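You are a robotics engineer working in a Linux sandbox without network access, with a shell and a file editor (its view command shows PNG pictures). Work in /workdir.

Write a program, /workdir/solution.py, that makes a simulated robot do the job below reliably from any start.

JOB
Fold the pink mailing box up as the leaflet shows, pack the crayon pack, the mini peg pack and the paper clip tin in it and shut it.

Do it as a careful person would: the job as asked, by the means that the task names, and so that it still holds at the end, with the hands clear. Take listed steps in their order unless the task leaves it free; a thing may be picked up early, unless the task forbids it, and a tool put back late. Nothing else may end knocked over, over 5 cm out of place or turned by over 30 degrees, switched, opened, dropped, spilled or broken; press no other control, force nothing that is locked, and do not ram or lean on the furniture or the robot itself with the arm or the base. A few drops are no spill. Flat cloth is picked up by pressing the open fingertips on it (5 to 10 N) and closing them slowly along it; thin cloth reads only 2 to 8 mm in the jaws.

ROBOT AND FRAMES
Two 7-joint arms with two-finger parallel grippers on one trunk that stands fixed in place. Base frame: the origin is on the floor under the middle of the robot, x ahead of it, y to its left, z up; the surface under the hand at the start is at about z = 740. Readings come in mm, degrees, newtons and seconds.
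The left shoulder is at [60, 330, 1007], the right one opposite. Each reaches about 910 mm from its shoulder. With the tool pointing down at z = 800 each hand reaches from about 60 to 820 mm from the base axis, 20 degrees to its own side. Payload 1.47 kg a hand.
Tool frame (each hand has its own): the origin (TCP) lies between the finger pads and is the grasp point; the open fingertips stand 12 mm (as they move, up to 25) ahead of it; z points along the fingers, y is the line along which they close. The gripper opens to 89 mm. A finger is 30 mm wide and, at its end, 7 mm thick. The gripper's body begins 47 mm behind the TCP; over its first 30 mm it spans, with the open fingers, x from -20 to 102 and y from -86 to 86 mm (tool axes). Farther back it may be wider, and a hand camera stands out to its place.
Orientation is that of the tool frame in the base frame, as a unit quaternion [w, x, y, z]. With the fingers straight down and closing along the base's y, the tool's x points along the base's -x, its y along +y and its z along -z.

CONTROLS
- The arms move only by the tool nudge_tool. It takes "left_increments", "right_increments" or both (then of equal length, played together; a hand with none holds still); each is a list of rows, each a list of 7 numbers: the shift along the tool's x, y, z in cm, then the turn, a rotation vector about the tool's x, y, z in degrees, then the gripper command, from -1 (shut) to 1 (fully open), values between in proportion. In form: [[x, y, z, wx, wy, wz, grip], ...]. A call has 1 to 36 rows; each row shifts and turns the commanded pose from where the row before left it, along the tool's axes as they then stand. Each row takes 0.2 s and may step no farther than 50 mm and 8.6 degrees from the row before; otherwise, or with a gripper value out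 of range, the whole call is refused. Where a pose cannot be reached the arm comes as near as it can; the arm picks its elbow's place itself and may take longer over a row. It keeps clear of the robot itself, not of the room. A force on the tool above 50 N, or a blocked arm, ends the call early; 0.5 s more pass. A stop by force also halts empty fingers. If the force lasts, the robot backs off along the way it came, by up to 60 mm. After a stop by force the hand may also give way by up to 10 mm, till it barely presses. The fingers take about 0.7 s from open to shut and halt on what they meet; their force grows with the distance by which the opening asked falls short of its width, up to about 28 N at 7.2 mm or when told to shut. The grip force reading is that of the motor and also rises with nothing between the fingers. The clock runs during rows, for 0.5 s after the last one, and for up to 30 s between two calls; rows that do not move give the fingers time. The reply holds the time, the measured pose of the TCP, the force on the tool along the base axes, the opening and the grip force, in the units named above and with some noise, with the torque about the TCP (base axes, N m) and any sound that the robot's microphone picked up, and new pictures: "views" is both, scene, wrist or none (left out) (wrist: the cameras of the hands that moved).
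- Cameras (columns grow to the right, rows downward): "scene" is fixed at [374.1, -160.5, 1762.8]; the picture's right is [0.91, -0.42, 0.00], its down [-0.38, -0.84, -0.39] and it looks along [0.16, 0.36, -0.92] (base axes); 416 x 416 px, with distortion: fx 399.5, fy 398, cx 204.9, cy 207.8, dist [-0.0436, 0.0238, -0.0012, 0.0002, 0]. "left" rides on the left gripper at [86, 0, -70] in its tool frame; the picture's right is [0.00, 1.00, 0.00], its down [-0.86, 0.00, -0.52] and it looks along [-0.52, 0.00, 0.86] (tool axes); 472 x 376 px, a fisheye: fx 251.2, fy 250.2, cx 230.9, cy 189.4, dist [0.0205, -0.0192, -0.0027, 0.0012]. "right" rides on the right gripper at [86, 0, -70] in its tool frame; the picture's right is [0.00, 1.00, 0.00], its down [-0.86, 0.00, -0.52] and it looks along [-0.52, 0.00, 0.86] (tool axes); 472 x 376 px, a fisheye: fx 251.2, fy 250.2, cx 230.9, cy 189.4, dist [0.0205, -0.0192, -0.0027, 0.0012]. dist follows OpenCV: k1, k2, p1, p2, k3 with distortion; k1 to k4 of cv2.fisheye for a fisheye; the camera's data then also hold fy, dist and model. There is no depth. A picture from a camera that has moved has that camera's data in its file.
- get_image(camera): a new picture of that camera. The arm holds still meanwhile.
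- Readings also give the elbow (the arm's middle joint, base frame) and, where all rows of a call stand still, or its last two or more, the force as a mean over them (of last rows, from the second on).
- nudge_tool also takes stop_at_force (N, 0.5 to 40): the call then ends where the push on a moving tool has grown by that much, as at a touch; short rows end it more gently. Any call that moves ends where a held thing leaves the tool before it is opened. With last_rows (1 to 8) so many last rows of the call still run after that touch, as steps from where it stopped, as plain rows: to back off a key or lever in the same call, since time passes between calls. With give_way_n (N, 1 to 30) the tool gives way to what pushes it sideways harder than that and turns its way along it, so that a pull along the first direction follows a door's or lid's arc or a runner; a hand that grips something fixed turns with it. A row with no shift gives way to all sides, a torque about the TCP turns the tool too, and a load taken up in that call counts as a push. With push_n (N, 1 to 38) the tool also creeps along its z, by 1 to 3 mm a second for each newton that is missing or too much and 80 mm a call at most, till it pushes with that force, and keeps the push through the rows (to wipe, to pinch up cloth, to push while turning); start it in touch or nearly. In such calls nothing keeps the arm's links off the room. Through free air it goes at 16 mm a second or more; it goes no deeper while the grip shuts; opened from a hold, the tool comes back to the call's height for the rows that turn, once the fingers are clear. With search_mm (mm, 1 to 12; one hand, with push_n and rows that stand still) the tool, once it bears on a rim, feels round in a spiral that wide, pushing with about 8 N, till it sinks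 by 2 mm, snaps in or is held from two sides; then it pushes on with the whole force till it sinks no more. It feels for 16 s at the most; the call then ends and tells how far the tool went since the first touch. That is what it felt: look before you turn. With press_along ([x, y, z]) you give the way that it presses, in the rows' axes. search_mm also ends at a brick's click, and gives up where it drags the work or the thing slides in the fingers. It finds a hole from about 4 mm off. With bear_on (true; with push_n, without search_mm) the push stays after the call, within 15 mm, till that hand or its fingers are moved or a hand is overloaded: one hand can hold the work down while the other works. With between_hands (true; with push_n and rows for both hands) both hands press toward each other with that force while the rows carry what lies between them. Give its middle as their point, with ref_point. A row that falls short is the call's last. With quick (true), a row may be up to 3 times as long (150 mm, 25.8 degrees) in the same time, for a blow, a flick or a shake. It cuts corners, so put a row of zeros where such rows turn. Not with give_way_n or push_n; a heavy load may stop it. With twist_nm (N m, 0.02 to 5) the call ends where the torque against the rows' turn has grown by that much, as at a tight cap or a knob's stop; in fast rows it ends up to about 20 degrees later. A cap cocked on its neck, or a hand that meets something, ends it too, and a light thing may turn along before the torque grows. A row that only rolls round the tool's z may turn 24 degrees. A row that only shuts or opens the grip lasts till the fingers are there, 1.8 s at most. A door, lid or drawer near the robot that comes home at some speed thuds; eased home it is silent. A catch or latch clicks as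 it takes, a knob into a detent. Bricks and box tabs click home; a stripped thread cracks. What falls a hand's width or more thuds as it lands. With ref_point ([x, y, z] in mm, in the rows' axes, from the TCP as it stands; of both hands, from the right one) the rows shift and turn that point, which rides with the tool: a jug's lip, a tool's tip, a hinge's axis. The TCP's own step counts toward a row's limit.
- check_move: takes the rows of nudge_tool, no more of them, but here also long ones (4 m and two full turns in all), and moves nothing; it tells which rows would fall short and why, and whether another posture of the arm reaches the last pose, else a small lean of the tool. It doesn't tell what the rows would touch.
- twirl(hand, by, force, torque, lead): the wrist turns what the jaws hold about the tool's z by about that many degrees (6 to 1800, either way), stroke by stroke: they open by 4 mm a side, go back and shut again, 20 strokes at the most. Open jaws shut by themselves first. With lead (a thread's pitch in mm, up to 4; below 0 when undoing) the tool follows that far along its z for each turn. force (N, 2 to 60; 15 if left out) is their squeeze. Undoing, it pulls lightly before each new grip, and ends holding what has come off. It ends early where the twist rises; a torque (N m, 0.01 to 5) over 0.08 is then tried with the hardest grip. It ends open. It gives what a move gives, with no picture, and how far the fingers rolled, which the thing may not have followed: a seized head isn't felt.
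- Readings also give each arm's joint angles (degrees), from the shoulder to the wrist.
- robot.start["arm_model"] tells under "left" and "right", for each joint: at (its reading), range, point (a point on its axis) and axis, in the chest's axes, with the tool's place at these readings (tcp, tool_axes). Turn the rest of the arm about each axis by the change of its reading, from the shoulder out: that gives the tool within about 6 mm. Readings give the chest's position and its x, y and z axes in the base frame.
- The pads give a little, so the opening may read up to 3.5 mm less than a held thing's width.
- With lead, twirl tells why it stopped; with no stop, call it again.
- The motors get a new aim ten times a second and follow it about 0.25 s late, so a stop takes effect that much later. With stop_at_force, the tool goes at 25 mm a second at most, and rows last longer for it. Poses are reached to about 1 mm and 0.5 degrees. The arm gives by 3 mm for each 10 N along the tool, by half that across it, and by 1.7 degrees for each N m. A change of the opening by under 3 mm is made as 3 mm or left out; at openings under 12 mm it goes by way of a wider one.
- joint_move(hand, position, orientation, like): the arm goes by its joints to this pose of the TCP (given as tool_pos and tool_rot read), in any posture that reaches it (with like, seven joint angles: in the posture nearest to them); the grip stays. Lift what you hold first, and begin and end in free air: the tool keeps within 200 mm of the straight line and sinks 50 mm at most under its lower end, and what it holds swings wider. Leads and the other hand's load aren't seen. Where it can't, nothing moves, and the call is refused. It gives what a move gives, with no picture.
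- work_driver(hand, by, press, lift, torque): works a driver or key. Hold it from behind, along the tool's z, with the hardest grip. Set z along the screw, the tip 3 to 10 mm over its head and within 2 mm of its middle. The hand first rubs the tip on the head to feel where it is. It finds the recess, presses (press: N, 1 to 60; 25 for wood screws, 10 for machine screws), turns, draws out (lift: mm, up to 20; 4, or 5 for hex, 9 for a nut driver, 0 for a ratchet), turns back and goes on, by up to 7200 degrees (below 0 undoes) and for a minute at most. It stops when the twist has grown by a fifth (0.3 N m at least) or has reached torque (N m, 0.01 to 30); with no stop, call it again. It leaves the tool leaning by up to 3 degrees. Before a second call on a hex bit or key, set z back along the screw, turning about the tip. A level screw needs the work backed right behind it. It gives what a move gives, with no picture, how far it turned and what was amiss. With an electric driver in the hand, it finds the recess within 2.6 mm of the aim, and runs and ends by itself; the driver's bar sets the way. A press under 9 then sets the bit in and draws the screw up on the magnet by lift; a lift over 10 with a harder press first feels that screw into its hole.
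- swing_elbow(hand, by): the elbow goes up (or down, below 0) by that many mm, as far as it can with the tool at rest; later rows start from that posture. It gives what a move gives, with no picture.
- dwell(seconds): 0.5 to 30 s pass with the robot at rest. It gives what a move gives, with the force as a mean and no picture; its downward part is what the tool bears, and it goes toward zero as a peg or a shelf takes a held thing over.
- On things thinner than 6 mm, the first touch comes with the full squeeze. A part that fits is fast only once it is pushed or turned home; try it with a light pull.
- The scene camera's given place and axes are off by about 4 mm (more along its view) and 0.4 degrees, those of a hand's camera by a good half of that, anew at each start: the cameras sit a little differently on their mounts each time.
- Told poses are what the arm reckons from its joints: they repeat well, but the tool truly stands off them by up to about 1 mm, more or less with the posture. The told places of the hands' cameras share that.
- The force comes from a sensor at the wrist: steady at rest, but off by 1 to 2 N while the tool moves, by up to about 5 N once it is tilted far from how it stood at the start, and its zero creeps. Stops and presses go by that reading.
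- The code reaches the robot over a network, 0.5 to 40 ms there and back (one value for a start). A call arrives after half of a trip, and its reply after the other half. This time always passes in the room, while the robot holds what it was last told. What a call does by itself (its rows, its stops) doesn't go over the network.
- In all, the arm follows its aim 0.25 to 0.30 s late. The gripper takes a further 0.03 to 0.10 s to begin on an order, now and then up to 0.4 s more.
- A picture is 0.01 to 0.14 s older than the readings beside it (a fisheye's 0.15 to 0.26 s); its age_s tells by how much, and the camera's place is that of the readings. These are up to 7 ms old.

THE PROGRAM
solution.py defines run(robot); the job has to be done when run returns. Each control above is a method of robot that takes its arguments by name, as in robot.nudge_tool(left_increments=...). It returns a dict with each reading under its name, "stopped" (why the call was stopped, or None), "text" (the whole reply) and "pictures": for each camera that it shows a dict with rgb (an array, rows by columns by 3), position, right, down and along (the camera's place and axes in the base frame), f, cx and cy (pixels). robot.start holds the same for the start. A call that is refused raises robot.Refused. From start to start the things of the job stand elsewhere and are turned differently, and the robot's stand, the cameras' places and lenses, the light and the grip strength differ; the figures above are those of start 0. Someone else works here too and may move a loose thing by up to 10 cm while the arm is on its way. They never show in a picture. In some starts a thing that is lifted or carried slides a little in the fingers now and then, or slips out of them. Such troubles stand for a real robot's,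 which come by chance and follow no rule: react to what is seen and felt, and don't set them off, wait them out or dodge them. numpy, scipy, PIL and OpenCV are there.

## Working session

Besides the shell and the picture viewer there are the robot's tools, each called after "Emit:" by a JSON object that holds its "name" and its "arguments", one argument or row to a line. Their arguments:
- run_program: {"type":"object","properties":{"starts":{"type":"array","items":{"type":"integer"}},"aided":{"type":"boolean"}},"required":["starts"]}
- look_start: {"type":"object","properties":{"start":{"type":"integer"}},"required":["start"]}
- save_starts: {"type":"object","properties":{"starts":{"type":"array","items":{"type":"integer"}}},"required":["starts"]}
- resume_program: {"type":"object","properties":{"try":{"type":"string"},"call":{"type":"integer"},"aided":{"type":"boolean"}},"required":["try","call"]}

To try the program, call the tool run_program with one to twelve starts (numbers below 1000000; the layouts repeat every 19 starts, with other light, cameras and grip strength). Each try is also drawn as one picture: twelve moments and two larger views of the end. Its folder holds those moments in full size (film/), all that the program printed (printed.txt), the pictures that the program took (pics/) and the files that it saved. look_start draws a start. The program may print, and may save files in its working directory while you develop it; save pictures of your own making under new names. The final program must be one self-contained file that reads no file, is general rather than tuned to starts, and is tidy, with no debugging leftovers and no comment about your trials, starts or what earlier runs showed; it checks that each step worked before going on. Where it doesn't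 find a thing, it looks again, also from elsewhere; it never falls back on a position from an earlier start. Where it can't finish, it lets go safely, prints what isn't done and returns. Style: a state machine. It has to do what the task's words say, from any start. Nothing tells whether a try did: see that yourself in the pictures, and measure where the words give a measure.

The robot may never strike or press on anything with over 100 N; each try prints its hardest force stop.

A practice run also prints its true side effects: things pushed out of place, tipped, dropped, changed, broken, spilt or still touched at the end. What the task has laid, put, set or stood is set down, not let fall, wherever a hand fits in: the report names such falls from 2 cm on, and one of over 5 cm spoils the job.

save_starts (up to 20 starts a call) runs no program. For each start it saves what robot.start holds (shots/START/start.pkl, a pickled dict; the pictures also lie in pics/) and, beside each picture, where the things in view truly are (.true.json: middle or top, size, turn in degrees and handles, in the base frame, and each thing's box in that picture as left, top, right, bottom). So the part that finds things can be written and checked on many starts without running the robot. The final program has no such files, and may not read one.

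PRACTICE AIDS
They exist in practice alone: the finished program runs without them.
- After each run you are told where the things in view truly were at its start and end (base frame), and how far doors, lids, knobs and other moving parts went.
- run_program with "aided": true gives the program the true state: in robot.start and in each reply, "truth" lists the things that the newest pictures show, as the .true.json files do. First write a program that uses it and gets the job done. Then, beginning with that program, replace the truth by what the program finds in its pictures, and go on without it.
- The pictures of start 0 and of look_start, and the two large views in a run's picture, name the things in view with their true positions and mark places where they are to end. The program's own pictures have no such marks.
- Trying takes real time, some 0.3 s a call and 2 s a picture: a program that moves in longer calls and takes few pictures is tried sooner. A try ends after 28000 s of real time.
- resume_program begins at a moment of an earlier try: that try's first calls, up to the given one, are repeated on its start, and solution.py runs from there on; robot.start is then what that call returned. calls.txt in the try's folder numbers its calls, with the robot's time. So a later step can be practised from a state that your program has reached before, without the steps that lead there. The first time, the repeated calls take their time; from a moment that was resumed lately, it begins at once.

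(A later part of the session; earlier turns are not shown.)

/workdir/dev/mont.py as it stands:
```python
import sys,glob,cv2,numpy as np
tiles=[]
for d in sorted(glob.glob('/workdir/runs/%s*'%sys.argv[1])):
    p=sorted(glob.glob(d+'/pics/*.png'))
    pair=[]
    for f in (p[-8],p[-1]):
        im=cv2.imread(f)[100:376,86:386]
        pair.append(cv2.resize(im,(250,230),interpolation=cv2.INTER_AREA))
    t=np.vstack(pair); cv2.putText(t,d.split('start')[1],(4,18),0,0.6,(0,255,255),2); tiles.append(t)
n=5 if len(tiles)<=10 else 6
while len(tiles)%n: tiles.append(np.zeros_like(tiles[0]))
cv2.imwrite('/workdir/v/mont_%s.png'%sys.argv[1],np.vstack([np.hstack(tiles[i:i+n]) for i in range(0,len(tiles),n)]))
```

View /workdir/v/a.png

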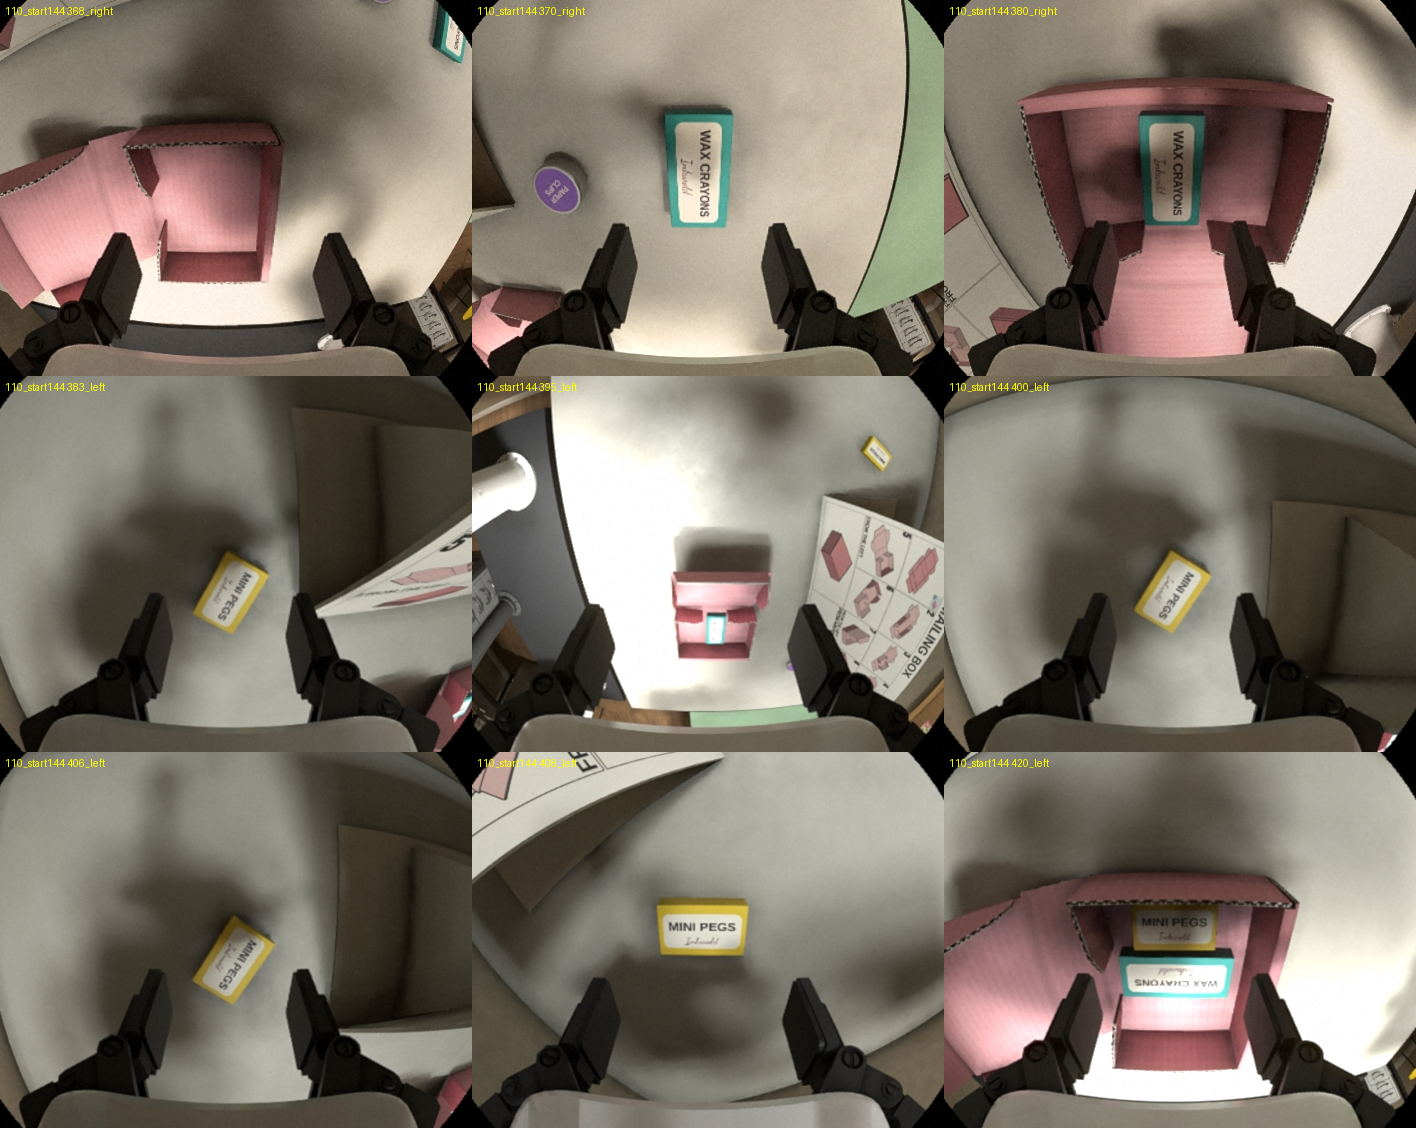

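Emit:
{"name": "run_program", "arguments": {
  "starts": [167,168,169,170,171,172,173,174,175,176]
}}

```text
start 167: the program ran to its end; ended at 886 s after 408 calls; force stops 0; side effects: none; picture: runs/111_start167/film.png
truly, at the start (base frame, mm): pink mailing box middle [594.0, 40.0, 741.0], turned 84.0 degrees; crayon pack middle [647.0, -191.0, 748.0], turned 109.0 degrees; pink mailing box inside top [592.0, 40.0, 743.0], turned 84.0 degrees; mini peg pack middle [558.0, 456.0, 748.0], turned -173.0 degrees; paper clip tin middle [742.0, -159.0, 748.0], turned -10.0 degrees; pink mailing box right lid wing middle [422.0, 162.0, 741.0], turned to 0.0 degrees (shut 90.0, open 0.0); pink mailing box right back ear middle [515.0, 163.0, 741.0], turned to 0.0 degrees (shut 90.0, open 0.0); pink mailing box lid middle [414.0, 60.0, 741.0], turned to -0.0 degrees (shut 90.0, open 0.0); pink mailing box lid flap middle [331.0, 69.0, 741.0], turned to 0.0 degrees (shut 90.0, open 0.0); pink mailing box back wall middle [501.0, 50.0, 741.0], turned to -0.0 degrees (shut 90.0, open 0.0); pink mailing box right side middle [607.0, 153.0, 741.0], turned to -0.0 degrees (shut 90.0, open 0.0); pink mailing box left lid wing middle [400.0, -41.0, 741.0], turned to 0.0 degrees (shut 90.0, open 0.0); pink mailing box left back ear middle [490.0, -62.0, 741.0], turned to 0.0 degrees (shut 90.0, open 0.0); pink mailing box right front ear middle [698.0, 142.0, 741.0], turned to -0.0 degrees (shut 90.0, open 0.0); pink mailing box left side middle [582.0, -72.0, 741.0], turned to -0.0 degrees (shut 90.0, open 0.0); pink mailing box front wall middle [687.0, 30.0, 741.0], turned to -0.0 degrees (shut 90.0, open 0.0)
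truly, at the end (base frame, mm): pink mailing box middle [482.0, -42.0, 741.0], turned 1.0 degrees; pink mailing box wall top middle [483.0, -106.0, 795.0], turned to 89.7 degrees (shut 90.0, open 0.0); pink mailing box front wall middle [483.0, -109.0, 768.0], turned to 89.5 degrees (shut 90.0, open 0.0); pink mailing box inner wall middle [483.0, -102.0, 768.0], turned to 89.6 degrees (shut 90.0, open 0.0); pink mailing box lid flap middle [483.0, -97.0, 772.0], turned to 87.2 degrees (shut 90.0, open 0.0); pink mailing box right front ear middle [540.0, -105.0, 768.0], turned to 89.6 degrees (shut 90.0, open 0.0); pink mailing box lid middle [482.0, -35.0, 794.0], turned to 92.4 degrees (shut 90.0, open 0.0); pink mailing box left side middle [395.0, -43.0, 768.0], turned to 89.3 degrees (shut 90.0, open 0.0); pink mailing box back wall middle [481.0, 26.0, 768.0], turned to 87.6 degrees (shut 90.0, open 0.0); pink mailing box right lid wing middle [562.0, -37.0, 775.0], turned to 94.6 degrees (shut 90.0, open 0.0); pink mailing box right side middle [568.0, -41.0, 768.0], turned to 90.3 degrees (shut 90.0, open 0.0); pink mailing box right back ear middle [538.0, 22.0, 768.0], turned to 89.5 degrees (shut 90.0, open 0.0)
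truly, parts that move: pink mailing box right lid wing turns from 90 (shut) to 0 (open) degrees: 0 at the start, 0 to 161.8 on the way, 94.6 at the end; pink mailing box right back ear turns from 90 (shut) to 0 (open) degrees: 0 at the start, -4.3 to 164.1 on the way, 89.5 at the end; pink mailing box lid turns from 90 (shut) to 0 (open) degrees: -0 at the start, -0.2 to 92.4 on the way, 92.4 at the end; pink mailing box lid flap turns from 90 (shut) to 0 (open) degrees: 0 at the start, 0 to 98.9 on the way, 87.2 at the end; pink mailing box back wall turns from 90 (shut) to 0 (open) degrees: -0 at the start, -0.8 to 90.7 on the way, 87.6 at the end; pink mailing box right side turns from 90 (shut) to 0 (open) degrees: -0 at the start, -0 to 136.7 on the way, 90.3 at the end; pink mailing box left lid wing turns from 90 (shut) to 0 (open) degrees: 0 at the start, 0 to 154.4 on the way, 90 at the end; pink mailing box left back ear turns from 90 (shut) to 0 (open) degrees: 0 at the start, -3.9 to 171.1 on the way, 89.5 at the end
The box is folded, packed and shut.

start 168: the program ran to its end; ended at 860 s after 393 calls; force stops 0; side effects: none; picture: runs/111_start168/film.png
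truly, at the start (base frame, mm): pink mailing box middle [497.0, 69.0, 741.0], turned 37.0 degrees; crayon pack middle [590.0, -201.0, 748.0], turned 91.0 degrees; pink mailing box inside top [496.0, 71.0, 743.0], turned 37.0 degrees; mini peg pack middle [682.0, 274.0, 748.0], turned -118.0 degrees; paper clip tin middle [675.0, -126.0, 748.0], turned -38.0 degrees; pink mailing box lid middle [389.0, 215.0, 741.0], turned to -0.0 degrees (shut 90.0, open 0.0); pink mailing box back wall middle [442.0, 144.0, 741.0], turned to -0.0 degrees (shut 90.0, open 0.0); pink mailing box right lid wing middle [469.0, 278.0, 741.0], turned to 0.0 degrees (shut 90.0, open 0.0); pink mailing box right back ear middle [533.0, 211.0, 741.0], turned to 0.0 degrees (shut 90.0, open 0.0); pink mailing box left front ear middle [461.0, -72.0, 741.0], turned to -0.0 degrees (shut 90.0, open 0.0); pink mailing box left side middle [406.0, 2.0, 741.0], turned to -0.0 degrees (shut 90.0, open 0.0); pink mailing box lid flap middle [339.0, 282.0, 741.0], turned to 0.0 degrees (shut 90.0, open 0.0); pink mailing box left lid wing middle [306.0, 157.0, 741.0], turned to 0.0 degrees (shut 90.0, open 0.0); pink mailing box right side middle [588.0, 137.0, 741.0], turned to -0.0 degrees (shut 90.0, open 0.0); pink mailing box left back ear middle [351.0, 76.0, 741.0], turned to 0.0 degrees (shut 90.0, open 0.0); pink mailing box front wall middle [553.0, -6.0, 741.0], turned to -0.0 degrees (shut 90.0, open 0.0)
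truly, at the end (base frame, mm): pink mailing box middle [477.0, -44.0, 741.0], turned -2.0 degrees; pink mailing box wall top middle [476.0, -107.0, 794.0], turned to 91.2 degrees (shut 90.0, open 0.0); pink mailing box front wall middle [476.0, -111.0, 768.0], turned to 89.5 degrees (shut 90.0, open 0.0); pink mailing box inner wall middle [476.0, -103.0, 768.0], turned to 88.1 degrees (shut 90.0, open 0.0); pink mailing box lid flap middle [476.0, -99.0, 773.0], turned to 87.5 degrees (shut 90.0, open 0.0); pink mailing box right front ear middle [533.0, -109.0, 768.0], turned to 89.6 degrees (shut 90.0, open 0.0); pink mailing box lid middle [478.0, -37.0, 795.0], turned to 92.1 degrees (shut 90.0, open 0.0); pink mailing box left side middle [391.0, -41.0, 768.0], turned to 90.4 degrees (shut 90.0, open 0.0); pink mailing box back wall middle [479.0, 24.0, 768.0], turned to 87.6 degrees (shut 90.0, open 0.0); pink mailing box right lid wing middle [558.0, -42.0, 775.0], turned to 93.4 degrees (shut 90.0, open 0.0); pink mailing box right side middle [564.0, -46.0, 768.0], turned to 89.4 degrees (shut 90.0, open 0.0); pink mailing box right back ear middle [537.0, 18.0, 768.0], turned to 89.5 degrees (shut 90.0, open 0.0)
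truly, parts that move: pink mailing box lid turns from 90 (shut) to 0 (open) degrees: -0 at the start, -0.3 to 92.1 on the way, 92.1 at the end; pink mailing box back wall turns from 90 (shut) to 0 (open) degrees: -0 at the start, -1.3 to 90.5 on the way, 87.6 at the end; pink mailing box right lid wing turns from 90 (shut) to 0 (open) degrees: 0 at the start, 0 to 160.6 on the way, 93.4 at the end; pink mailing box right back ear turns from 90 (shut) to 0 (open) degrees: 0 at the start, -2.5 to 156.4 on the way, 89.5 at the end; pink mailing box left front ear turns from 90 (shut) to 0 (open) degrees: -0 at the start, -4.4 to 148.3 on the way, 89.6 at the end; pink mailing box left side turns from 90 (shut) to 0 (open) degrees: -0 at the start, -0 to 136.8 on the way, 90.4 at the end; pink mailing box lid flap turns from 90 (shut) to 0 (open) degrees: 0 at the start, 0 to 100.8 on the way, 87.5 at the end; pink mailing box left lid wing turns from 90 (shut) to 0 (open) degrees: 0 at the start, 0 to 154.5 on the way, 90.1 at the end
The box is folded, packed and shut.

start 169: the program ran to its end; ended at 866 s after 402 calls; force stops 0; side effects: none; picture: runs/111_start169/film.png
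truly, at the start (base frame, mm): pink mailing box middle [595.0, 8.0, 741.0], turned 4.0 degrees; crayon pack middle [551.0, -288.0, 748.0], turned -48.0 degrees; pink mailing box inside top [595.0, 10.0, 743.0], turned 4.0 degrees; mini peg pack middle [603.0, 374.0, 748.0], turned -173.0 degrees; paper clip tin middle [866.0, -221.0, 748.0], turned 48.0 degrees; pink mailing box left lid wing middle [481.0, 185.0, 741.0], turned to 0.0 degrees (shut 90.0, open 0.0); pink mailing box lid middle [582.0, 189.0, 741.0], turned to -0.0 degrees (shut 90.0, open 0.0); pink mailing box back wall middle [589.0, 101.0, 741.0], turned to -0.0 degrees (shut 90.0, open 0.0); pink mailing box left back ear middle [476.0, 93.0, 741.0], turned to 0.0 degrees (shut 90.0, open 0.0); pink mailing box lid flap middle [577.0, 272.0, 741.0], turned to 0.0 degrees (shut 90.0, open 0.0); pink mailing box inner wall middle [606.0, -144.0, 741.0], turned to -0.0 degrees (shut 90.0, open 0.0); pink mailing box right lid wing middle [684.0, 199.0, 741.0], turned to 0.0 degrees (shut 90.0, open 0.0); pink mailing box wall top middle [604.0, -115.0, 741.0], turned to -0.0 degrees (shut 90.0, open 0.0); pink mailing box left side middle [482.0, 0.0, 741.0], turned to -0.0 degrees (shut 90.0, open 0.0); pink mailing box right back ear middle [701.0, 108.0, 741.0], turned to 0.0 degrees (shut 90.0, open 0.0); pink mailing box front wall middle [602.0, -85.0, 741.0], turned to -0.0 degrees (shut 90.0, open 0.0)
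truly, at the end (base frame, mm): pink mailing box middle [475.0, -42.0, 741.0], turned 0.0 degrees; pink mailing box wall top middle [475.0, -106.0, 795.0], turned to 89.6 degrees (shut 90.0, open 0.0); pink mailing box front wall middle [475.0, -109.0, 768.0], turned to 89.5 degrees (shut 90.0, open 0.0); pink mailing box inner wall middle [475.0, -102.0, 768.0], turned to 90.3 degrees (shut 90.0, open 0.0); pink mailing box lid flap middle [475.0, -98.0, 772.0], turned to 86.3 degrees (shut 90.0, open 0.0); pink mailing box right front ear middle [532.0, -106.0, 768.0], turned to 89.6 degrees (shut 90.0, open 0.0); pink mailing box lid middle [475.0, -35.0, 794.0], turned to 92.8 degrees (shut 90.0, open 0.0); pink mailing box left lid wing middle [394.0, -38.0, 774.0], turned to 92.6 degrees (shut 90.0, open 0.0); pink mailing box left side middle [389.0, -42.0, 768.0], turned to 90.3 degrees (shut 90.0, open 0.0); pink mailing box back wall middle [475.0, 25.0, 768.0], turned to 87.6 degrees (shut 90.0, open 0.0); pink mailing box right lid wing middle [557.0, -38.0, 774.0], turned to 91.5 degrees (shut 90.0, open 0.0); pink mailing box right side middle [562.0, -43.0, 768.0], turned to 89.4 degrees (shut 90.0, open 0.0); pink mailing box right back ear middle [533.0, 21.0, 768.0], turned to 89.5 degrees (shut 90.0, open 0.0)
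truly, parts that move: pink mailing box left lid wing turns from 90 (shut) to 0 (open) degrees: 0 at the start, 0 to 159.2 on the way, 92.6 at the end; pink mailing box lid turns from 90 (shut) to 0 (open) degrees: -0 at the start, -0.2 to 92.8 on the way, 92.8 at the end; pink mailing box back wall turns from 90 (shut) to 0 (open) degrees: -0 at the start, -1.3 to 90.5 on the way, 87.6 at the end; pink mailing box left back ear turns from 90 (shut) to 0 (open) degrees: 0 at the start, 0 to 156.8 on the way, 89.5 at the end; pink mailing box lid flap turns from 90 (shut) to 0 (open) degrees: 0 at the start, 0 to 100 on the way, 86.3 at the end; pink mailing box inner wall turns from 90 (shut) to 0 (open) degrees: -0 at the start, -0 to 139.2 on the way, 90.3 at the end; pink mailing box right lid wing turns from 90 (shut) to 0 (open) degrees: 0 at the start, 0 to 157.5 on the way, 91.5 at the end; pink mailing box wall top turns from 90 (shut) to 0 (open) degrees: -0 at the start, -0 to 91.8 on the way, 89.6 at the end
The box is folded, packed and shut.

start 170: the program ran to its end; ended at 883 s after 407 calls; force stops 0; side effects: none; picture: runs/111_start170/film.png
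truly, at the start (base frame, mm): pink mailing box middle [606.0, 52.0, 741.0], turned 12.0 degrees; crayon pack middle [566.0, -215.0, 748.0], turned -56.0 degrees; pink mailing box inside top [606.0, 54.0, 743.0], turned 12.0 degrees; mini peg pack middle [466.0, 426.0, 748.0], turned -162.0 degrees; paper clip tin middle [442.0, -239.0, 748.0], turned -152.0 degrees; pink mailing box left lid wing middle [468.0, 211.0, 741.0], turned to 0.0 degrees (shut 90.0, open 0.0); pink mailing box left back ear middle [476.0, 119.0, 741.0], turned to 0.0 degrees (shut 90.0, open 0.0); pink mailing box lid middle [569.0, 229.0, 741.0], turned to -0.0 degrees (shut 90.0, open 0.0); pink mailing box left front ear middle [515.0, -62.0, 741.0], turned to -0.0 degrees (shut 90.0, open 0.0); pink mailing box lid flap middle [551.0, 311.0, 741.0], turned to 0.0 degrees (shut 90.0, open 0.0); pink mailing box back wall middle [587.0, 143.0, 741.0], turned to -0.0 degrees (shut 90.0, open 0.0); pink mailing box left side middle [495.0, 28.0, 741.0], turned to -0.0 degrees (shut 90.0, open 0.0); pink mailing box inner wall middle [638.0, -97.0, 741.0], turned to -0.0 degrees (shut 90.0, open 0.0); pink mailing box wall top middle [632.0, -69.0, 741.0], turned to -0.0 degrees (shut 90.0, open 0.0); pink mailing box right lid wing middle [667.0, 253.0, 741.0], turned to 0.0 degrees (shut 90.0, open 0.0); pink mailing box front wall middle [626.0, -39.0, 741.0], turned to -0.0 degrees (shut 90.0, open 0.0)
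truly, at the end (base frame, mm): pink mailing box middle [477.0, -41.0, 741.0], turned -1.0 degrees; pink mailing box wall top middle [475.0, -104.0, 795.0], turned to 90.2 degrees (shut 90.0, open 0.0); pink mailing box front wall middle [475.0, -107.0, 768.0], turned to 89.5 degrees (shut 90.0, open 0.0); pink mailing box inner wall middle [475.0, -100.0, 768.0], turned to 89.2 degrees (shut 90.0, open 0.0); pink mailing box lid flap middle [475.0, -96.0, 773.0], turned to 87.4 degrees (shut 90.0, open 0.0); pink mailing box right front ear middle [533.0, -105.0, 768.0], turned to 89.6 degrees (shut 90.0, open 0.0); pink mailing box lid middle [477.0, -34.0, 795.0], turned to 92.1 degrees (shut 90.0, open 0.0); pink mailing box left lid wing middle [396.0, -35.0, 775.0], turned to 93.1 degrees (shut 90.0, open 0.0); pink mailing box left side middle [390.0, -39.0, 768.0], turned to 89.8 degrees (shut 90.0, open 0.0); pink mailing box back wall middle [478.0, 27.0, 768.0], turned to 87.6 degrees (shut 90.0, open 0.0); pink mailing box right lid wing middle [558.0, -38.0, 775.0], turned to 91.6 degrees (shut 90.0, open 0.0); pink mailing box right side middle [563.0, -43.0, 768.0], turned to 89.4 degrees (shut 90.0, open 0.0); pink mailing box right back ear middle [535.0, 22.0, 768.0], turned to 89.4 degrees (shut 90.0, open 0.0)
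truly, parts that move: pink mailing box left lid wing turns from 90 (shut) to 0 (open) degrees: 0 at the start, 0 to 160 on the way, 93.1 at the end; pink mailing box left back ear turns from 90 (shut) to 0 (open) degrees: 0 at the start, -3.8 to 157.8 on the way, 89.5 at the end; pink mailing box lid turns from 90 (shut) to 0 (open) degrees: -0 at the start, -0.4 to 92.1 on the way, 92.1 at the end; pink mailing box left front ear turns from 90 (shut) to 0 (open) degrees: -0 at the start, -3.8 to 148.9 on the way, 89.6 at the end; pink mailing box lid flap turns from 90 (shut) to 0 (open) degrees: 0 at the start, 0 to 99.2 on the way, 87.4 at the end; pink mailing box back wall turns from 90 (shut) to 0 (open) degrees: -0 at the start, -1.4 to 90.5 on the way, 87.6 at the end; pink mailing box left side turns from 90 (shut) to 0 (open) degrees: -0 at the start, -0 to 136.5 on the way, 89.8 at the end; pink mailing box inner wall turns from 90 (shut) to 0 (open) degrees: -0 at the start, -0 to 139.2 on the way, 89.2 at the end
The box is folded, packed and shut.

start 171: the program ran to its end; ended at 881 s after 412 calls; force stops 0; side effects: none; picture: runs/111_start171/film.png
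truly, at the start (base frame, mm): pink mailing box middle [472.0, 255.0, 741.0], turned 63.0 degrees; crayon pack middle [613.0, -31.0, 748.0], turned -136.0 degrees; pink mailing box inside top [471.0, 256.0, 743.0], turned 63.0 degrees; mini peg pack middle [613.0, 440.0, 748.0], turned -38.0 degrees; paper clip tin middle [534.0, -143.0, 748.0], turned -92.0 degrees; pink mailing box back wall middle [389.0, 297.0, 741.0], turned to -0.0 degrees (shut 90.0, open 0.0); pink mailing box right back ear middle [440.0, 398.0, 741.0], turned to 0.0 degrees (shut 90.0, open 0.0); pink mailing box right side middle [523.0, 356.0, 741.0], turned to -0.0 degrees (shut 90.0, open 0.0); pink mailing box left back ear middle [339.0, 196.0, 741.0], turned to 0.0 degrees (shut 90.0, open 0.0); pink mailing box left side middle [421.0, 154.0, 741.0], turned to -0.0 degrees (shut 90.0, open 0.0); pink mailing box lid middle [310.0, 337.0, 741.0], turned to -0.0 degrees (shut 90.0, open 0.0); pink mailing box front wall middle [555.0, 213.0, 741.0], turned to -0.0 degrees (shut 90.0, open 0.0); pink mailing box left front ear middle [504.0, 113.0, 741.0], turned to -0.0 degrees (shut 90.0, open 0.0); pink mailing box right lid wing middle [353.0, 429.0, 741.0], turned to 0.0 degrees (shut 90.0, open 0.0); pink mailing box wall top middle [582.0, 200.0, 741.0], turned to -0.0 degrees (shut 90.0, open 0.0); pink mailing box right front ear middle [606.0, 315.0, 741.0], turned to -0.0 degrees (shut 90.0, open 0.0)
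truly, at the end (base frame, mm): pink mailing box middle [474.0, -40.0, 741.0], turned -1.0 degrees; pink mailing box wall top middle [473.0, -104.0, 795.0], turned to 90.1 degrees (shut 90.0, open 0.0); pink mailing box front wall middle [473.0, -107.0, 768.0], turned to 89.5 degrees (shut 90.0, open 0.0); pink mailing box inner wall middle [473.0, -100.0, 768.0], turned to 89.2 degrees (shut 90.0, open 0.0); pink mailing box lid flap middle [473.0, -95.0, 771.0], turned to 86.8 degrees (shut 90.0, open 0.0); pink mailing box right front ear middle [530.0, -105.0, 768.0], turned to 89.6 degrees (shut 90.0, open 0.0); pink mailing box lid middle [474.0, -33.0, 794.0], turned to 92.8 degrees (shut 90.0, open 0.0); pink mailing box left lid wing middle [393.0, -35.0, 774.0], turned to 92.9 degrees (shut 90.0, open 0.0); pink mailing box left side middle [388.0, -39.0, 768.0], turned to 90.7 degrees (shut 90.0, open 0.0); pink mailing box back wall middle [475.0, 27.0, 768.0], turned to 87.6 degrees (shut 90.0, open 0.0); pink mailing box right lid wing middle [555.0, -37.0, 774.0], turned to 91.7 degrees (shut 90.0, open 0.0); pink mailing box right side middle [561.0, -42.0, 768.0], turned to 89.4 degrees (shut 90.0, open 0.0); pink mailing box right back ear middle [532.0, 22.0, 768.0], turned to 89.5 degrees (shut 90.0, open 0.0)
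truly, parts that move: pink mailing box back wall turns from 90 (shut) to 0 (open) degrees: -0 at the start, -1.4 to 90.5 on the way, 87.6 at the end; pink mailing box right back ear turns from 90 (shut) to 0 (open) degrees: 0 at the start, -2.4 to 162.9 on the way, 89.5 at the end; pink mailing box right side turns from 90 (shut) to 0 (open) degrees: -0 at the start, -0 to 135.6 on the way, 89.4 at the end; pink mailing box left back ear turns from 90 (shut) to 0 (open) degrees: 0 at the start, -2.6 to 157.4 on the way, 89.5 at the end; pink mailing box left side turns from 90 (shut) to 0 (open) degrees: -0 at the start, -0 to 135.7 on the way, 90.7 at the end; pink mailing box lid turns from 90 (shut) to 0 (open) degrees: -0 at the start, -0.3 to 92.8 on the way, 92.8 at the end; pink mailing box front wall turns from 90 (shut) to 0 (open) degrees: -0 at the start, -0.1 to 91.3 on the way, 89.5 at the end; pink mailing box left front ear turns from 90 (shut) to 0 (open) degrees: -0 at the start, -2.6 to 146.5 on the way, 89.6 at the end
The box is folded, packed and shut.

start 172: the program ran to its end; ended at 849 s after 396 calls; force stops 0; side effects: none; picture: runs/111_start172/film.png
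truly, at the start (base frame, mm): pink mailing box middle [503.0, 45.0, 741.0], turned 84.0 degrees; crayon pack middle [651.0, -227.0, 748.0], turned 111.0 degrees; pink mailing box inside top [501.0, 45.0, 743.0], turned 84.0 degrees; mini peg pack middle [633.0, 335.0, 748.0], turned -12.0 degrees; paper clip tin middle [834.0, -315.0, 748.0], turned -79.0 degrees; pink mailing box right back ear middle [423.0, 167.0, 741.0], turned to 0.0 degrees (shut 90.0, open 0.0); pink mailing box right side middle [515.0, 157.0, 741.0], turned to -0.0 degrees (shut 90.0, open 0.0); pink mailing box right lid wing middle [331.0, 166.0, 741.0], turned to 0.0 degrees (shut 90.0, open 0.0); pink mailing box right front ear middle [607.0, 147.0, 741.0], turned to -0.0 degrees (shut 90.0, open 0.0); pink mailing box back wall middle [410.0, 55.0, 741.0], turned to -0.0 degrees (shut 90.0, open 0.0); pink mailing box lid middle [323.0, 64.0, 741.0], turned to -0.0 degrees (shut 90.0, open 0.0); pink mailing box left side middle [491.0, -68.0, 741.0], turned to -0.0 degrees (shut 90.0, open 0.0); pink mailing box left back ear middle [399.0, -58.0, 741.0], turned to 0.0 degrees (shut 90.0, open 0.0); pink mailing box front wall middle [596.0, 35.0, 741.0], turned to -0.0 degrees (shut 90.0, open 0.0); pink mailing box left front ear middle [583.0, -77.0, 741.0], turned to -0.0 degrees (shut 90.0, open 0.0); pink mailing box wall top middle [625.0, 32.0, 741.0], turned to -0.0 degrees (shut 90.0, open 0.0)
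truly, at the end (base frame, mm): pink mailing box middle [476.0, -42.0, 741.0], turned -1.0 degrees; pink mailing box wall top middle [475.0, -105.0, 795.0], turned to 90.1 degrees (shut 90.0, open 0.0); pink mailing box front wall middle [475.0, -109.0, 768.0], turned to 89.5 degrees (shut 90.0, open 0.0); pink mailing box inner wall middle [475.0, -102.0, 768.0], turned to 89.3 degrees (shut 90.0, open 0.0); pink mailing box lid flap middle [475.0, -97.0, 768.0], turned to 85.2 degrees (shut 90.0, open 0.0); pink mailing box right front ear middle [532.0, -106.0, 768.0], turned to 89.6 degrees (shut 90.0, open 0.0); pink mailing box lid middle [476.0, -35.0, 792.0], turned to 94.4 degrees (shut 90.0, open 0.0); pink mailing box left side middle [390.0, -41.0, 768.0], turned to 90.8 degrees (shut 90.0, open 0.0); pink mailing box back wall middle [477.0, 26.0, 768.0], turned to 87.8 degrees (shut 90.0, open 0.0); pink mailing box right lid wing middle [556.0, -38.0, 772.0], turned to 94.7 degrees (shut 90.0, open 0.0); pink mailing box right side middle [563.0, -43.0, 768.0], turned to 89.6 degrees (shut 90.0, open 0.0); pink mailing box right back ear middle [534.0, 21.0, 768.0], turned to 89.5 degrees (shut 90.0, open 0.0)
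truly, parts that move: pink mailing box right back ear turns from 90 (shut) to 0 (open) degrees: 0 at the start, -2.9 to 163.7 on the way, 89.5 at the end; pink mailing box right side turns from 90 (shut) to 0 (open) degrees: -0 at the start, -0 to 136 on the way, 89.6 at the end; pink mailing box right lid wing turns from 90 (shut) to 0 (open) degrees: 0 at the start, 0 to 162.9 on the way, 94.7 at the end; pink mailing box right front ear turns from 90 (shut) to 0 (open) degrees: -0 at the start, -2.9 to 146.2 on the way, 89.6 at the end; pink mailing box back wall turns from 90 (shut) to 0 (open) degrees: -0 at the start, -1.5 to 90.5 on the way, 87.8 at the end; pink mailing box lid turns from 90 (shut) to 0 (open) degrees: -0 at the start, -0.4 to 94.4 on the way, 94.4 at the end; pink mailing box left side turns from 90 (shut) to 0 (open) degrees: -0 at the start, -0 to 136.9 on the way, 90.8 at the end; pink mailing box left back ear turns from 90 (shut) to 0 (open) degrees: 0 at the start, -4.8 to 158.3 on the way, 89.5 at the end
The box is folded, packed and shut.

start 173: the program ran to its end; ended at 881 s after 404 calls; force stops 0; side effects: none; picture: runs/111_start173/film.png
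truly, at the start (base frame, mm): pink mailing box middle [573.0, 132.0, 741.0], turned 7.0 degrees; crayon pack middle [728.0, -230.0, 748.0], turned -30.0 degrees; pink mailing box inside top [573.0, 134.0, 743.0], turned 7.0 degrees; mini peg pack middle [802.0, 112.0, 748.0], turned 176.0 degrees; paper clip tin middle [769.0, -43.0, 748.0], turned 158.0 degrees; pink mailing box left back ear middle [449.0, 210.0, 741.0], turned to 0.0 degrees (shut 90.0, open 0.0); pink mailing box left lid wing middle [449.0, 303.0, 741.0], turned to 0.0 degrees (shut 90.0, open 0.0); pink mailing box back wall middle [561.0, 225.0, 741.0], turned to -0.0 degrees (shut 90.0, open 0.0); pink mailing box left side middle [461.0, 118.0, 741.0], turned to -0.0 degrees (shut 90.0, open 0.0); pink mailing box lid middle [550.0, 312.0, 741.0], turned to -0.0 degrees (shut 90.0, open 0.0); pink mailing box lid flap middle [540.0, 395.0, 741.0], turned to 0.0 degrees (shut 90.0, open 0.0); pink mailing box left front ear middle [472.0, 26.0, 741.0], turned to -0.0 degrees (shut 90.0, open 0.0); pink mailing box right lid wing middle [651.0, 328.0, 741.0], turned to 0.0 degrees (shut 90.0, open 0.0); pink mailing box right back ear middle [674.0, 238.0, 741.0], turned to 0.0 degrees (shut 90.0, open 0.0); pink mailing box front wall middle [584.0, 40.0, 741.0], turned to -0.0 degrees (shut 90.0, open 0.0); pink mailing box inner wall middle [592.0, -19.0, 741.0], turned to -0.0 degrees (shut 90.0, open 0.0)
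truly, at the end (base frame, mm): pink mailing box middle [476.0, -40.0, 741.0], turned -1.0 degrees; pink mailing box wall top middle [475.0, -104.0, 794.0], turned to 91.2 degrees (shut 90.0, open 0.0); pink mailing box front wall middle [475.0, -107.0, 768.0], turned to 89.5 degrees (shut 90.0, open 0.0); pink mailing box inner wall middle [475.0, -100.0, 768.0], turned to 88.1 degrees (shut 90.0, open 0.0); pink mailing box lid flap middle [475.0, -96.0, 769.0], turned to 85.7 degrees (shut 90.0, open 0.0); pink mailing box right front ear middle [532.0, -105.0, 768.0], turned to 89.6 degrees (shut 90.0, open 0.0); pink mailing box lid middle [476.0, -33.0, 793.0], turned to 93.9 degrees (shut 90.0, open 0.0); pink mailing box left side middle [390.0, -39.0, 768.0], turned to 89.6 degrees (shut 90.0, open 0.0); pink mailing box left lid wing middle [396.0, -34.0, 773.0], turned to 94.0 degrees (shut 90.0, open 0.0); pink mailing box back wall middle [478.0, 27.0, 768.0], turned to 87.7 degrees (shut 90.0, open 0.0); pink mailing box right lid wing middle [557.0, -37.0, 773.0], turned to 94.0 degrees (shut 90.0, open 0.0); pink mailing box right side middle [562.0, -42.0, 768.0], turned to 90.4 degrees (shut 90.0, open 0.0); pink mailing box right back ear middle [534.0, 22.0, 768.0], turned to 89.5 degrees (shut 90.0, open 0.0)
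truly, parts that move: pink mailing box left back ear turns from 90 (shut) to 0 (open) degrees: 0 at the start, -3.9 to 157 on the way, 89.5 at the end; pink mailing box left lid wing turns from 90 (shut) to 0 (open) degrees: 0 at the start, 0 to 161 on the way, 94 at the end; pink mailing box back wall turns from 90 (shut) to 0 (open) degrees: -0 at the start, -1.4 to 90.5 on the way, 87.7 at the end; pink mailing box left side turns from 90 (shut) to 0 (open) degrees: -0 at the start, -0 to 136.5 on the way, 89.6 at the end; pink mailing box lid turns from 90 (shut) to 0 (open) degrees: -0 at the start, -0.3 to 93.9 on the way, 93.9 at the end; pink mailing box lid flap turns from 90 (shut) to 0 (open) degrees: 0 at the start, 0 to 100.4 on the way, 85.7 at the end; pink mailing box left front ear turns from 90 (shut) to 0 (open) degrees: -0 at the start, -4 to 148.2 on the way, 89.6 at the end; pink mailing box right lid wing turns from 90 (shut) to 0 (open) degrees: 0 at the start, 0 to 161.2 on the way, 94 at the end
Could not find the blank and the things: it found no way there; nothing moved.
The box is folded, packed and shut.

start 174: the program ran to its end; ended at 888 s after 407 calls; force stops 0; side effects: none; picture: runs/111_start174/film.png
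truly, at the start (base frame, mm): pink mailing box middle [575.0, -143.0, 741.0], turned 92.0 degrees; crayon pack middle [505.0, -380.0, 748.0], turned -167.0 degrees; pink mailing box inside top [573.0, -143.0, 743.0], turned 92.0 degrees; mini peg pack middle [512.0, 80.0, 748.0], turned 168.0 degrees; paper clip tin middle [637.0, -360.0, 748.0], turned 62.0 degrees; pink mailing box right back ear middle [478.0, -33.0, 741.0], turned to 0.0 degrees (shut 90.0, open 0.0); pink mailing box right lid wing middle [387.0, -48.0, 741.0], turned to 0.0 degrees (shut 90.0, open 0.0); pink mailing box right side middle [571.0, -29.0, 741.0], turned to -0.0 degrees (shut 90.0, open 0.0); pink mailing box back wall middle [482.0, -146.0, 741.0], turned to -0.0 degrees (shut 90.0, open 0.0); pink mailing box lid middle [394.0, -149.0, 741.0], turned to -0.0 degrees (shut 90.0, open 0.0); pink mailing box left lid wing middle [394.0, -251.0, 741.0], turned to 0.0 degrees (shut 90.0, open 0.0); pink mailing box left back ear middle [486.0, -259.0, 741.0], turned to 0.0 degrees (shut 90.0, open 0.0); pink mailing box right front ear middle [663.0, -26.0, 741.0], turned to -0.0 degrees (shut 90.0, open 0.0); pink mailing box lid flap middle [310.0, -152.0, 741.0], turned to 0.0 degrees (shut 90.0, open 0.0); pink mailing box left side middle [579.0, -256.0, 741.0], turned to -0.0 degrees (shut 90.0, open 0.0); pink mailing box front wall middle [668.0, -139.0, 741.0], turned to -0.0 degrees (shut 90.0, open 0.0)
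truly, at the end (base frame, mm): pink mailing box middle [480.0, -43.0, 741.0], turned 0.0 degrees; pink mailing box wall top middle [480.0, -106.0, 795.0], turned to 90.1 degrees (shut 90.0, open 0.0); pink mailing box front wall middle [480.0, -110.0, 768.0], turned to 89.5 degrees (shut 90.0, open 0.0); pink mailing box inner wall middle [480.0, -103.0, 768.0], turned to 89.2 degrees (shut 90.0, open 0.0); pink mailing box lid flap middle [480.0, -98.0, 774.0], turned to 87.7 degrees (shut 90.0, open 0.0); pink mailing box right front ear middle [537.0, -106.0, 768.0], turned to 89.6 degrees (shut 90.0, open 0.0); pink mailing box lid middle [480.0, -36.0, 795.0], turned to 91.9 degrees (shut 90.0, open 0.0); pink mailing box left side middle [393.0, -43.0, 768.0], turned to 89.3 degrees (shut 90.0, open 0.0); pink mailing box back wall middle [480.0, 25.0, 768.0], turned to 87.6 degrees (shut 90.0, open 0.0); pink mailing box right lid wing middle [561.0, -39.0, 775.0], turned to 93.3 degrees (shut 90.0, open 0.0); pink mailing box right side middle [566.0, -43.0, 768.0], turned to 90.6 degrees (shut 90.0, open 0.0); pink mailing box right back ear middle [537.0, 20.0, 768.0], turned to 89.5 degrees (shut 90.0, open 0.0)
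truly, parts that move: pink mailing box right back ear turns from 90 (shut) to 0 (open) degrees: 0 at the start, -4 to 166.9 on the way, 89.5 at the end; pink mailing box right lid wing turns from 90 (shut) to 0 (open) degrees: 0 at the start, 0 to 160.2 on the way, 93.3 at the end; pink mailing box right side turns from 90 (shut) to 0 (open) degrees: -0 at the start, -0 to 136.5 on the way, 90.6 at the end; pink mailing box back wall turns from 90 (shut) to 0 (open) degrees: -0 at the start, -1.4 to 90.5 on the way, 87.6 at the end; pink mailing box lid turns from 90 (shut) to 0 (open) degrees: -0 at the start, -0.3 to 91.9 on the way, 91.9 at the end; pink mailing box left lid wing turns from 90 (shut) to 0 (open) degrees: 0 at the start, 0 to 160.6 on the way, 93.5 at the end; pink mailing box left back ear turns from 90 (shut) to 0 (open) degrees: 0 at the start, -2.8 to 159.2 on the way, 89.4 at the end; pink mailing box right front ear turns from 90 (shut) to 0 (open) degrees: -0 at the start, -4 to 147 on the way, 89.6 at the end
The box is folded, packed and shut.

start 175: the program ran to its end; ended at 958 s after 444 calls; force stops 0; side effects: none; picture: runs/111_start175/film.png
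truly, at the start (base frame, mm): pink mailing box middle [529.0, 113.0, 741.0], turned 58.0 degrees; crayon pack middle [619.0, -254.0, 748.0], turned -44.0 degrees; pink mailing box inside top [527.0, 114.0, 743.0], turned 58.0 degrees; mini peg pack middle [781.0, 269.0, 748.0], turned -28.0 degrees; paper clip tin middle [505.0, -256.0, 748.0], turned 33.0 degrees; pink mailing box left lid wing middle [318.0, 123.0, 741.0], turned to 0.0 degrees (shut 90.0, open 0.0); pink mailing box lid middle [374.0, 208.0, 741.0], turned to -0.0 degrees (shut 90.0, open 0.0); pink mailing box left back ear middle [391.0, 65.0, 741.0], turned to 0.0 degrees (shut 90.0, open 0.0); pink mailing box back wall middle [449.0, 162.0, 741.0], turned to -0.0 degrees (shut 90.0, open 0.0); pink mailing box lid flap middle [303.0, 251.0, 741.0], turned to 0.0 degrees (shut 90.0, open 0.0); pink mailing box left front ear middle [548.0, -32.0, 741.0], turned to -0.0 degrees (shut 90.0, open 0.0); pink mailing box left side middle [469.0, 16.0, 741.0], turned to -0.0 degrees (shut 90.0, open 0.0); pink mailing box right lid wing middle [425.0, 296.0, 741.0], turned to 0.0 degrees (shut 90.0, open 0.0); pink mailing box right back ear middle [509.0, 258.0, 741.0], turned to 0.0 degrees (shut 90.0, open 0.0); pink mailing box right side middle [588.0, 209.0, 741.0], turned to -0.0 degrees (shut 90.0, open 0.0); pink mailing box front wall middle [608.0, 64.0, 741.0], turned to -0.0 degrees (shut 90.0, open 0.0)
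truly, at the end (base frame, mm): pink mailing box middle [475.0, -46.0, 741.0], turned -2.0 degrees; pink mailing box wall top middle [473.0, -109.0, 794.0], turned to 92.0 degrees (shut 90.0, open 0.0); pink mailing box front wall middle [473.0, -112.0, 768.0], turned to 89.5 degrees (shut 90.0, open 0.0); pink mailing box inner wall middle [473.0, -105.0, 768.0], turned to 87.3 degrees (shut 90.0, open 0.0); pink mailing box lid flap middle [473.0, -101.0, 771.0], turned to 86.9 degrees (shut 90.0, open 0.0); pink mailing box right front ear middle [530.0, -111.0, 768.0], turned to 89.6 degrees (shut 90.0, open 0.0); pink mailing box lid middle [475.0, -38.0, 794.0], turned to 92.8 degrees (shut 90.0, open 0.0); pink mailing box left lid wing middle [393.0, -39.0, 774.0], turned to 91.9 degrees (shut 90.0, open 0.0); pink mailing box left side middle [389.0, -43.0, 768.0], turned to 90.9 degrees (shut 90.0, open 0.0); pink mailing box right lid wing middle [555.0, -44.0, 774.0], turned to 94.0 degrees (shut 90.0, open 0.0); pink mailing box back wall middle [476.0, 22.0, 768.0], turned to 87.6 degrees (shut 90.0, open 0.0); pink mailing box right side middle [561.0, -48.0, 768.0], turned to 89.5 degrees (shut 90.0, open 0.0); pink mailing box right back ear middle [534.0, 16.0, 768.0], turned to 89.5 degrees (shut 90.0, open 0.0)
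truly, parts that move: pink mailing box left lid wing turns from 90 (shut) to 0 (open) degrees: 0 at the start, 0 to 157.5 on the way, 91.9 at the end; pink mailing box lid turns from 90 (shut) to 0 (open) degrees: -0 at the start, -0.3 to 92.8 on the way, 92.8 at the end; pink mailing box left back ear turns from 90 (shut) to 0 (open) degrees: 0 at the start, -4.8 to 158.8 on the way, 89.5 at the end; pink mailing box back wall turns from 90 (shut) to 0 (open) degrees: -0 at the start, -1.4 to 90.5 on the way, 87.6 at the end; pink mailing box lid flap turns from 90 (shut) to 0 (open) degrees: 0 at the start, 0 to 100.6 on the way, 86.9 at the end; pink mailing box left front ear turns from 90 (shut) to 0 (open) degrees: -0 at the start, -4.8 to 147.9 on the way, 89.6 at the end; pink mailing box left side turns from 90 (shut) to 0 (open) degrees: -0 at the start, -0 to 137 on the way, 90.9 at the end; pink mailing box right lid wing turns from 90 (shut) to 0 (open) degrees: 0 at the start, 0 to 161.5 on the way, 94 at the end
Could not bring the blank within reach: the paper clip tin is not in the fingers.
The box is folded, packed and shut.

start 176: the program ran to its end; ended at 972 s after 448 calls; force stops 0; side effects: none; picture: runs/111_start176/film.png
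truly, at the start (base frame, mm): pink mailing box middle [603.0, 44.0, 741.0], turned 75.0 degrees; crayon pack middle [783.0, -307.0, 748.0], turned -25.0 degrees; pink mailing box inside top [602.0, 44.0, 743.0], turned 75.0 degrees; mini peg pack middle [622.0, 288.0, 748.0], turned -5.0 degrees; paper clip tin middle [566.0, -181.0, 748.0], turned -94.0 degrees; pink mailing box right back ear middle [543.0, 177.0, 741.0], turned to 0.0 degrees (shut 90.0, open 0.0); pink mailing box right lid wing middle [451.0, 189.0, 741.0], turned to 0.0 degrees (shut 90.0, open 0.0); pink mailing box right side middle [632.0, 153.0, 741.0], turned to -0.0 degrees (shut 90.0, open 0.0); pink mailing box back wall middle [513.0, 68.0, 741.0], turned to -0.0 degrees (shut 90.0, open 0.0); pink mailing box lid middle [428.0, 90.0, 741.0], turned to -0.0 degrees (shut 90.0, open 0.0); pink mailing box lid flap middle [347.0, 112.0, 741.0], turned to 0.0 degrees (shut 90.0, open 0.0); pink mailing box right front ear middle [722.0, 129.0, 741.0], turned to -0.0 degrees (shut 90.0, open 0.0); pink mailing box left back ear middle [485.0, -42.0, 741.0], turned to 0.0 degrees (shut 90.0, open 0.0); pink mailing box left lid wing middle [399.0, -7.0, 741.0], turned to 0.0 degrees (shut 90.0, open 0.0); pink mailing box front wall middle [693.0, 20.0, 741.0], turned to -0.0 degrees (shut 90.0, open 0.0); pink mailing box left side middle [574.0, -65.0, 741.0], turned to -0.0 degrees (shut 90.0, open 0.0)
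truly, at the end (base frame, mm): pink mailing box middle [479.0, -43.0, 741.0], turned 1.0 degrees; pink mailing box wall top middle [480.0, -106.0, 795.0], turned to 90.2 degrees (shut 90.0, open 0.0); pink mailing box front wall middle [480.0, -109.0, 768.0], turned to 89.5 degrees (shut 90.0, open 0.0); pink mailing box lid flap middle [480.0, -98.0, 777.0], turned to 89.0 degrees (shut 90.0, open 0.0); pink mailing box right front ear middle [537.0, -105.0, 768.0], turned to 89.6 degrees (shut 90.0, open 0.0); pink mailing box lid middle [479.0, -35.0, 797.0], turned to 90.4 degrees (shut 90.0, open 0.0); pink mailing box left side middle [393.0, -44.0, 768.0], turned to 90.8 degrees (shut 90.0, open 0.0); pink mailing box back wall middle [478.0, 25.0, 768.0], turned to 87.5 degrees (shut 90.0, open 0.0); pink mailing box right lid wing middle [560.0, -38.0, 777.0], turned to 91.7 degrees (shut 90.0, open 0.0); pink mailing box right side middle [566.0, -41.0, 768.0], turned to 89.3 degrees (shut 90.0, open 0.0); pink mailing box right back ear middle [535.0, 22.0, 768.0], turned to 89.4 degrees (shut 90.0, open 0.0)
truly, parts that move: pink mailing box right back ear turns from 90 (shut) to 0 (open) degrees: 0 at the start, -6.3 to 156.5 on the way, 89.4 at the end; pink mailing box right lid wing turns from 90 (shut) to 0 (open) degrees: 0 at the start, 0 to 157.9 on the way, 91.7 at the end; pink mailing box right side turns from 90 (shut) to 0 (open) degrees: -0 at the start, -0 to 137.7 on the way, 89.3 at the end; pink mailing box back wall turns from 90 (shut) to 0 (open) degrees: -0 at the start, -1.4 to 90.5 on the way, 87.5 at the end; pink mailing box lid turns from 90 (shut) to 0 (open) degrees: -0 at the start, -0.3 to 90.4 on the way, 90.4 at the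 end; pink mailing box lid flap turns from 90 (shut) to 0 (open) degrees: 0 at the start, 0 to 102.7 on the way, 89 at the end; pink mailing box right front ear turns from 90 (shut) to 0 (open) degrees: -0 at the start, -6.3 to 147.9 on the way, 89.6 at the end; pink mailing box left back ear turns from 90 (shut) to 0 (open) degrees: 0 at the start, -1.6 to 158.5 on the way, 89.5 at the end
Could not pack the things: stopped in row 35 (left hand): the held thing left the tool; the commanded pose is now the measured one.
The box is folded, packed and shut.
```

```bash
cd /workdir && python3 dev/mont.py 111; head -20 runs/111_start173/calls.txt | tr '\n' ';'; echo; for s in 175 176; do ls runs/111_start$s/pics/*.png | xargs -n1 basename | sed 's/.png//' | tr '\n' ' '; echo; grep joint_move runs/111_start$s/calls.txt | tr '\n' ';'; echo; done
```

```text
1 0.8 s nudge_tool;2 1.6 s nudge_tool;3 7.0 s joint_move;4 8.2 s nudge_tool;5 13.6 s joint_move;6 14.8 s nudge_tool;7 14.8 s get_image;8 14.9 s get_image;9 16.2 s joint_move;10 17.4 s nudge_tool;11 18.8 s joint_move;12 20.0 s nudge_tool;13 20.0 s get_image;14 20.1 s get_image;15 36.0 s nudge_tool;16 39.0 s nudge_tool;17 39.1 s get_image;18 43.9 s nudge_tool;19 43.9 s get_image;20 48.7 s nudge_tool;
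000_left 000_right 000_scene 007_left 008_right 014_left 015_right 019_right 022_right 024_right 029_left 031_left 034_left 037_left 038_right 047_left 048_right 069_left 072_left 074_left 078_right 092_left 093_right 104_right 117_right 121_left 122_right 137_left 138_right 142_right 151_left 152_right 167_left 168_right 178_left 179_right 186_left 187_right 194_left 195_right 205_left 206_right 213_left 214_right 221_left 222_right 231_left 232_right 239_left 240_right 255_left 256_right 296_right 298_right 305_left 306_right 321_left 322_right 337_left 338_right 353_left 354_right 358_right 360_right 366_left 367_right 370_left 371_right 377_left 378_right 391_right 393_right 395_right 405_right 408_left 414_left 416_left 427_left 430_right 432_right 434_right 446_right 448_right 450_right 452_right 454_right 456_right 462_left 463_right 473_left 474_right 492_right 494_right 
1 5.3 s joint_move;3 11.7 s joint_move;7 14.2 s joint_move;9 16.6 s joint_move;67 161.6 s joint_move;70 166.1 s joint_move;105 249.3 s joint_move;108 258.1 s joint_move;
000_left 000_right 000_scene 007_left 008_right 014_left 015_right 019_right 022_right 024_right 029_left 031_left 034_left 038_left 039_right 048_left 049_right 070_right 073_right 075_right 078_right 088_right 092_left 093_right 109_left 110_right 120_left 121_right 137_left 138_right 148_left 149_right 156_left 157_right 164_left 165_right 175_left 176_right 183_left 184_right 191_left 192_right 202_left 203_right 210_left 211_right 226_left 227_right 269_right 271_right 278_left 279_right 294_left 295_right 310_left 311_right 326_left 327_right 331_right 334_right 340_left 341_right 343_left 344_right 346_left 347_right 360_right 362_right 364_right 371_right 373_right 382_right 385_left 399_left 400_right 404_right 406_right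 408_right 410_right 420_left 423_right 425_right 427_right 439_right 441_right 443_right 445_right 447_right 456_right 458_right 461_right 467_left 468_right 477_left 478_right 496_right 498_right 
1 5.3 s joint_move;3 12.2 s joint_move;7 14.9 s joint_move;9 17.3 s joint_move;81 193.6 s joint_move;84 202.6 s joint_move;193 440.4 s joint_move;348 748.2 s joint_move;351 755.0 s joint_move;
```

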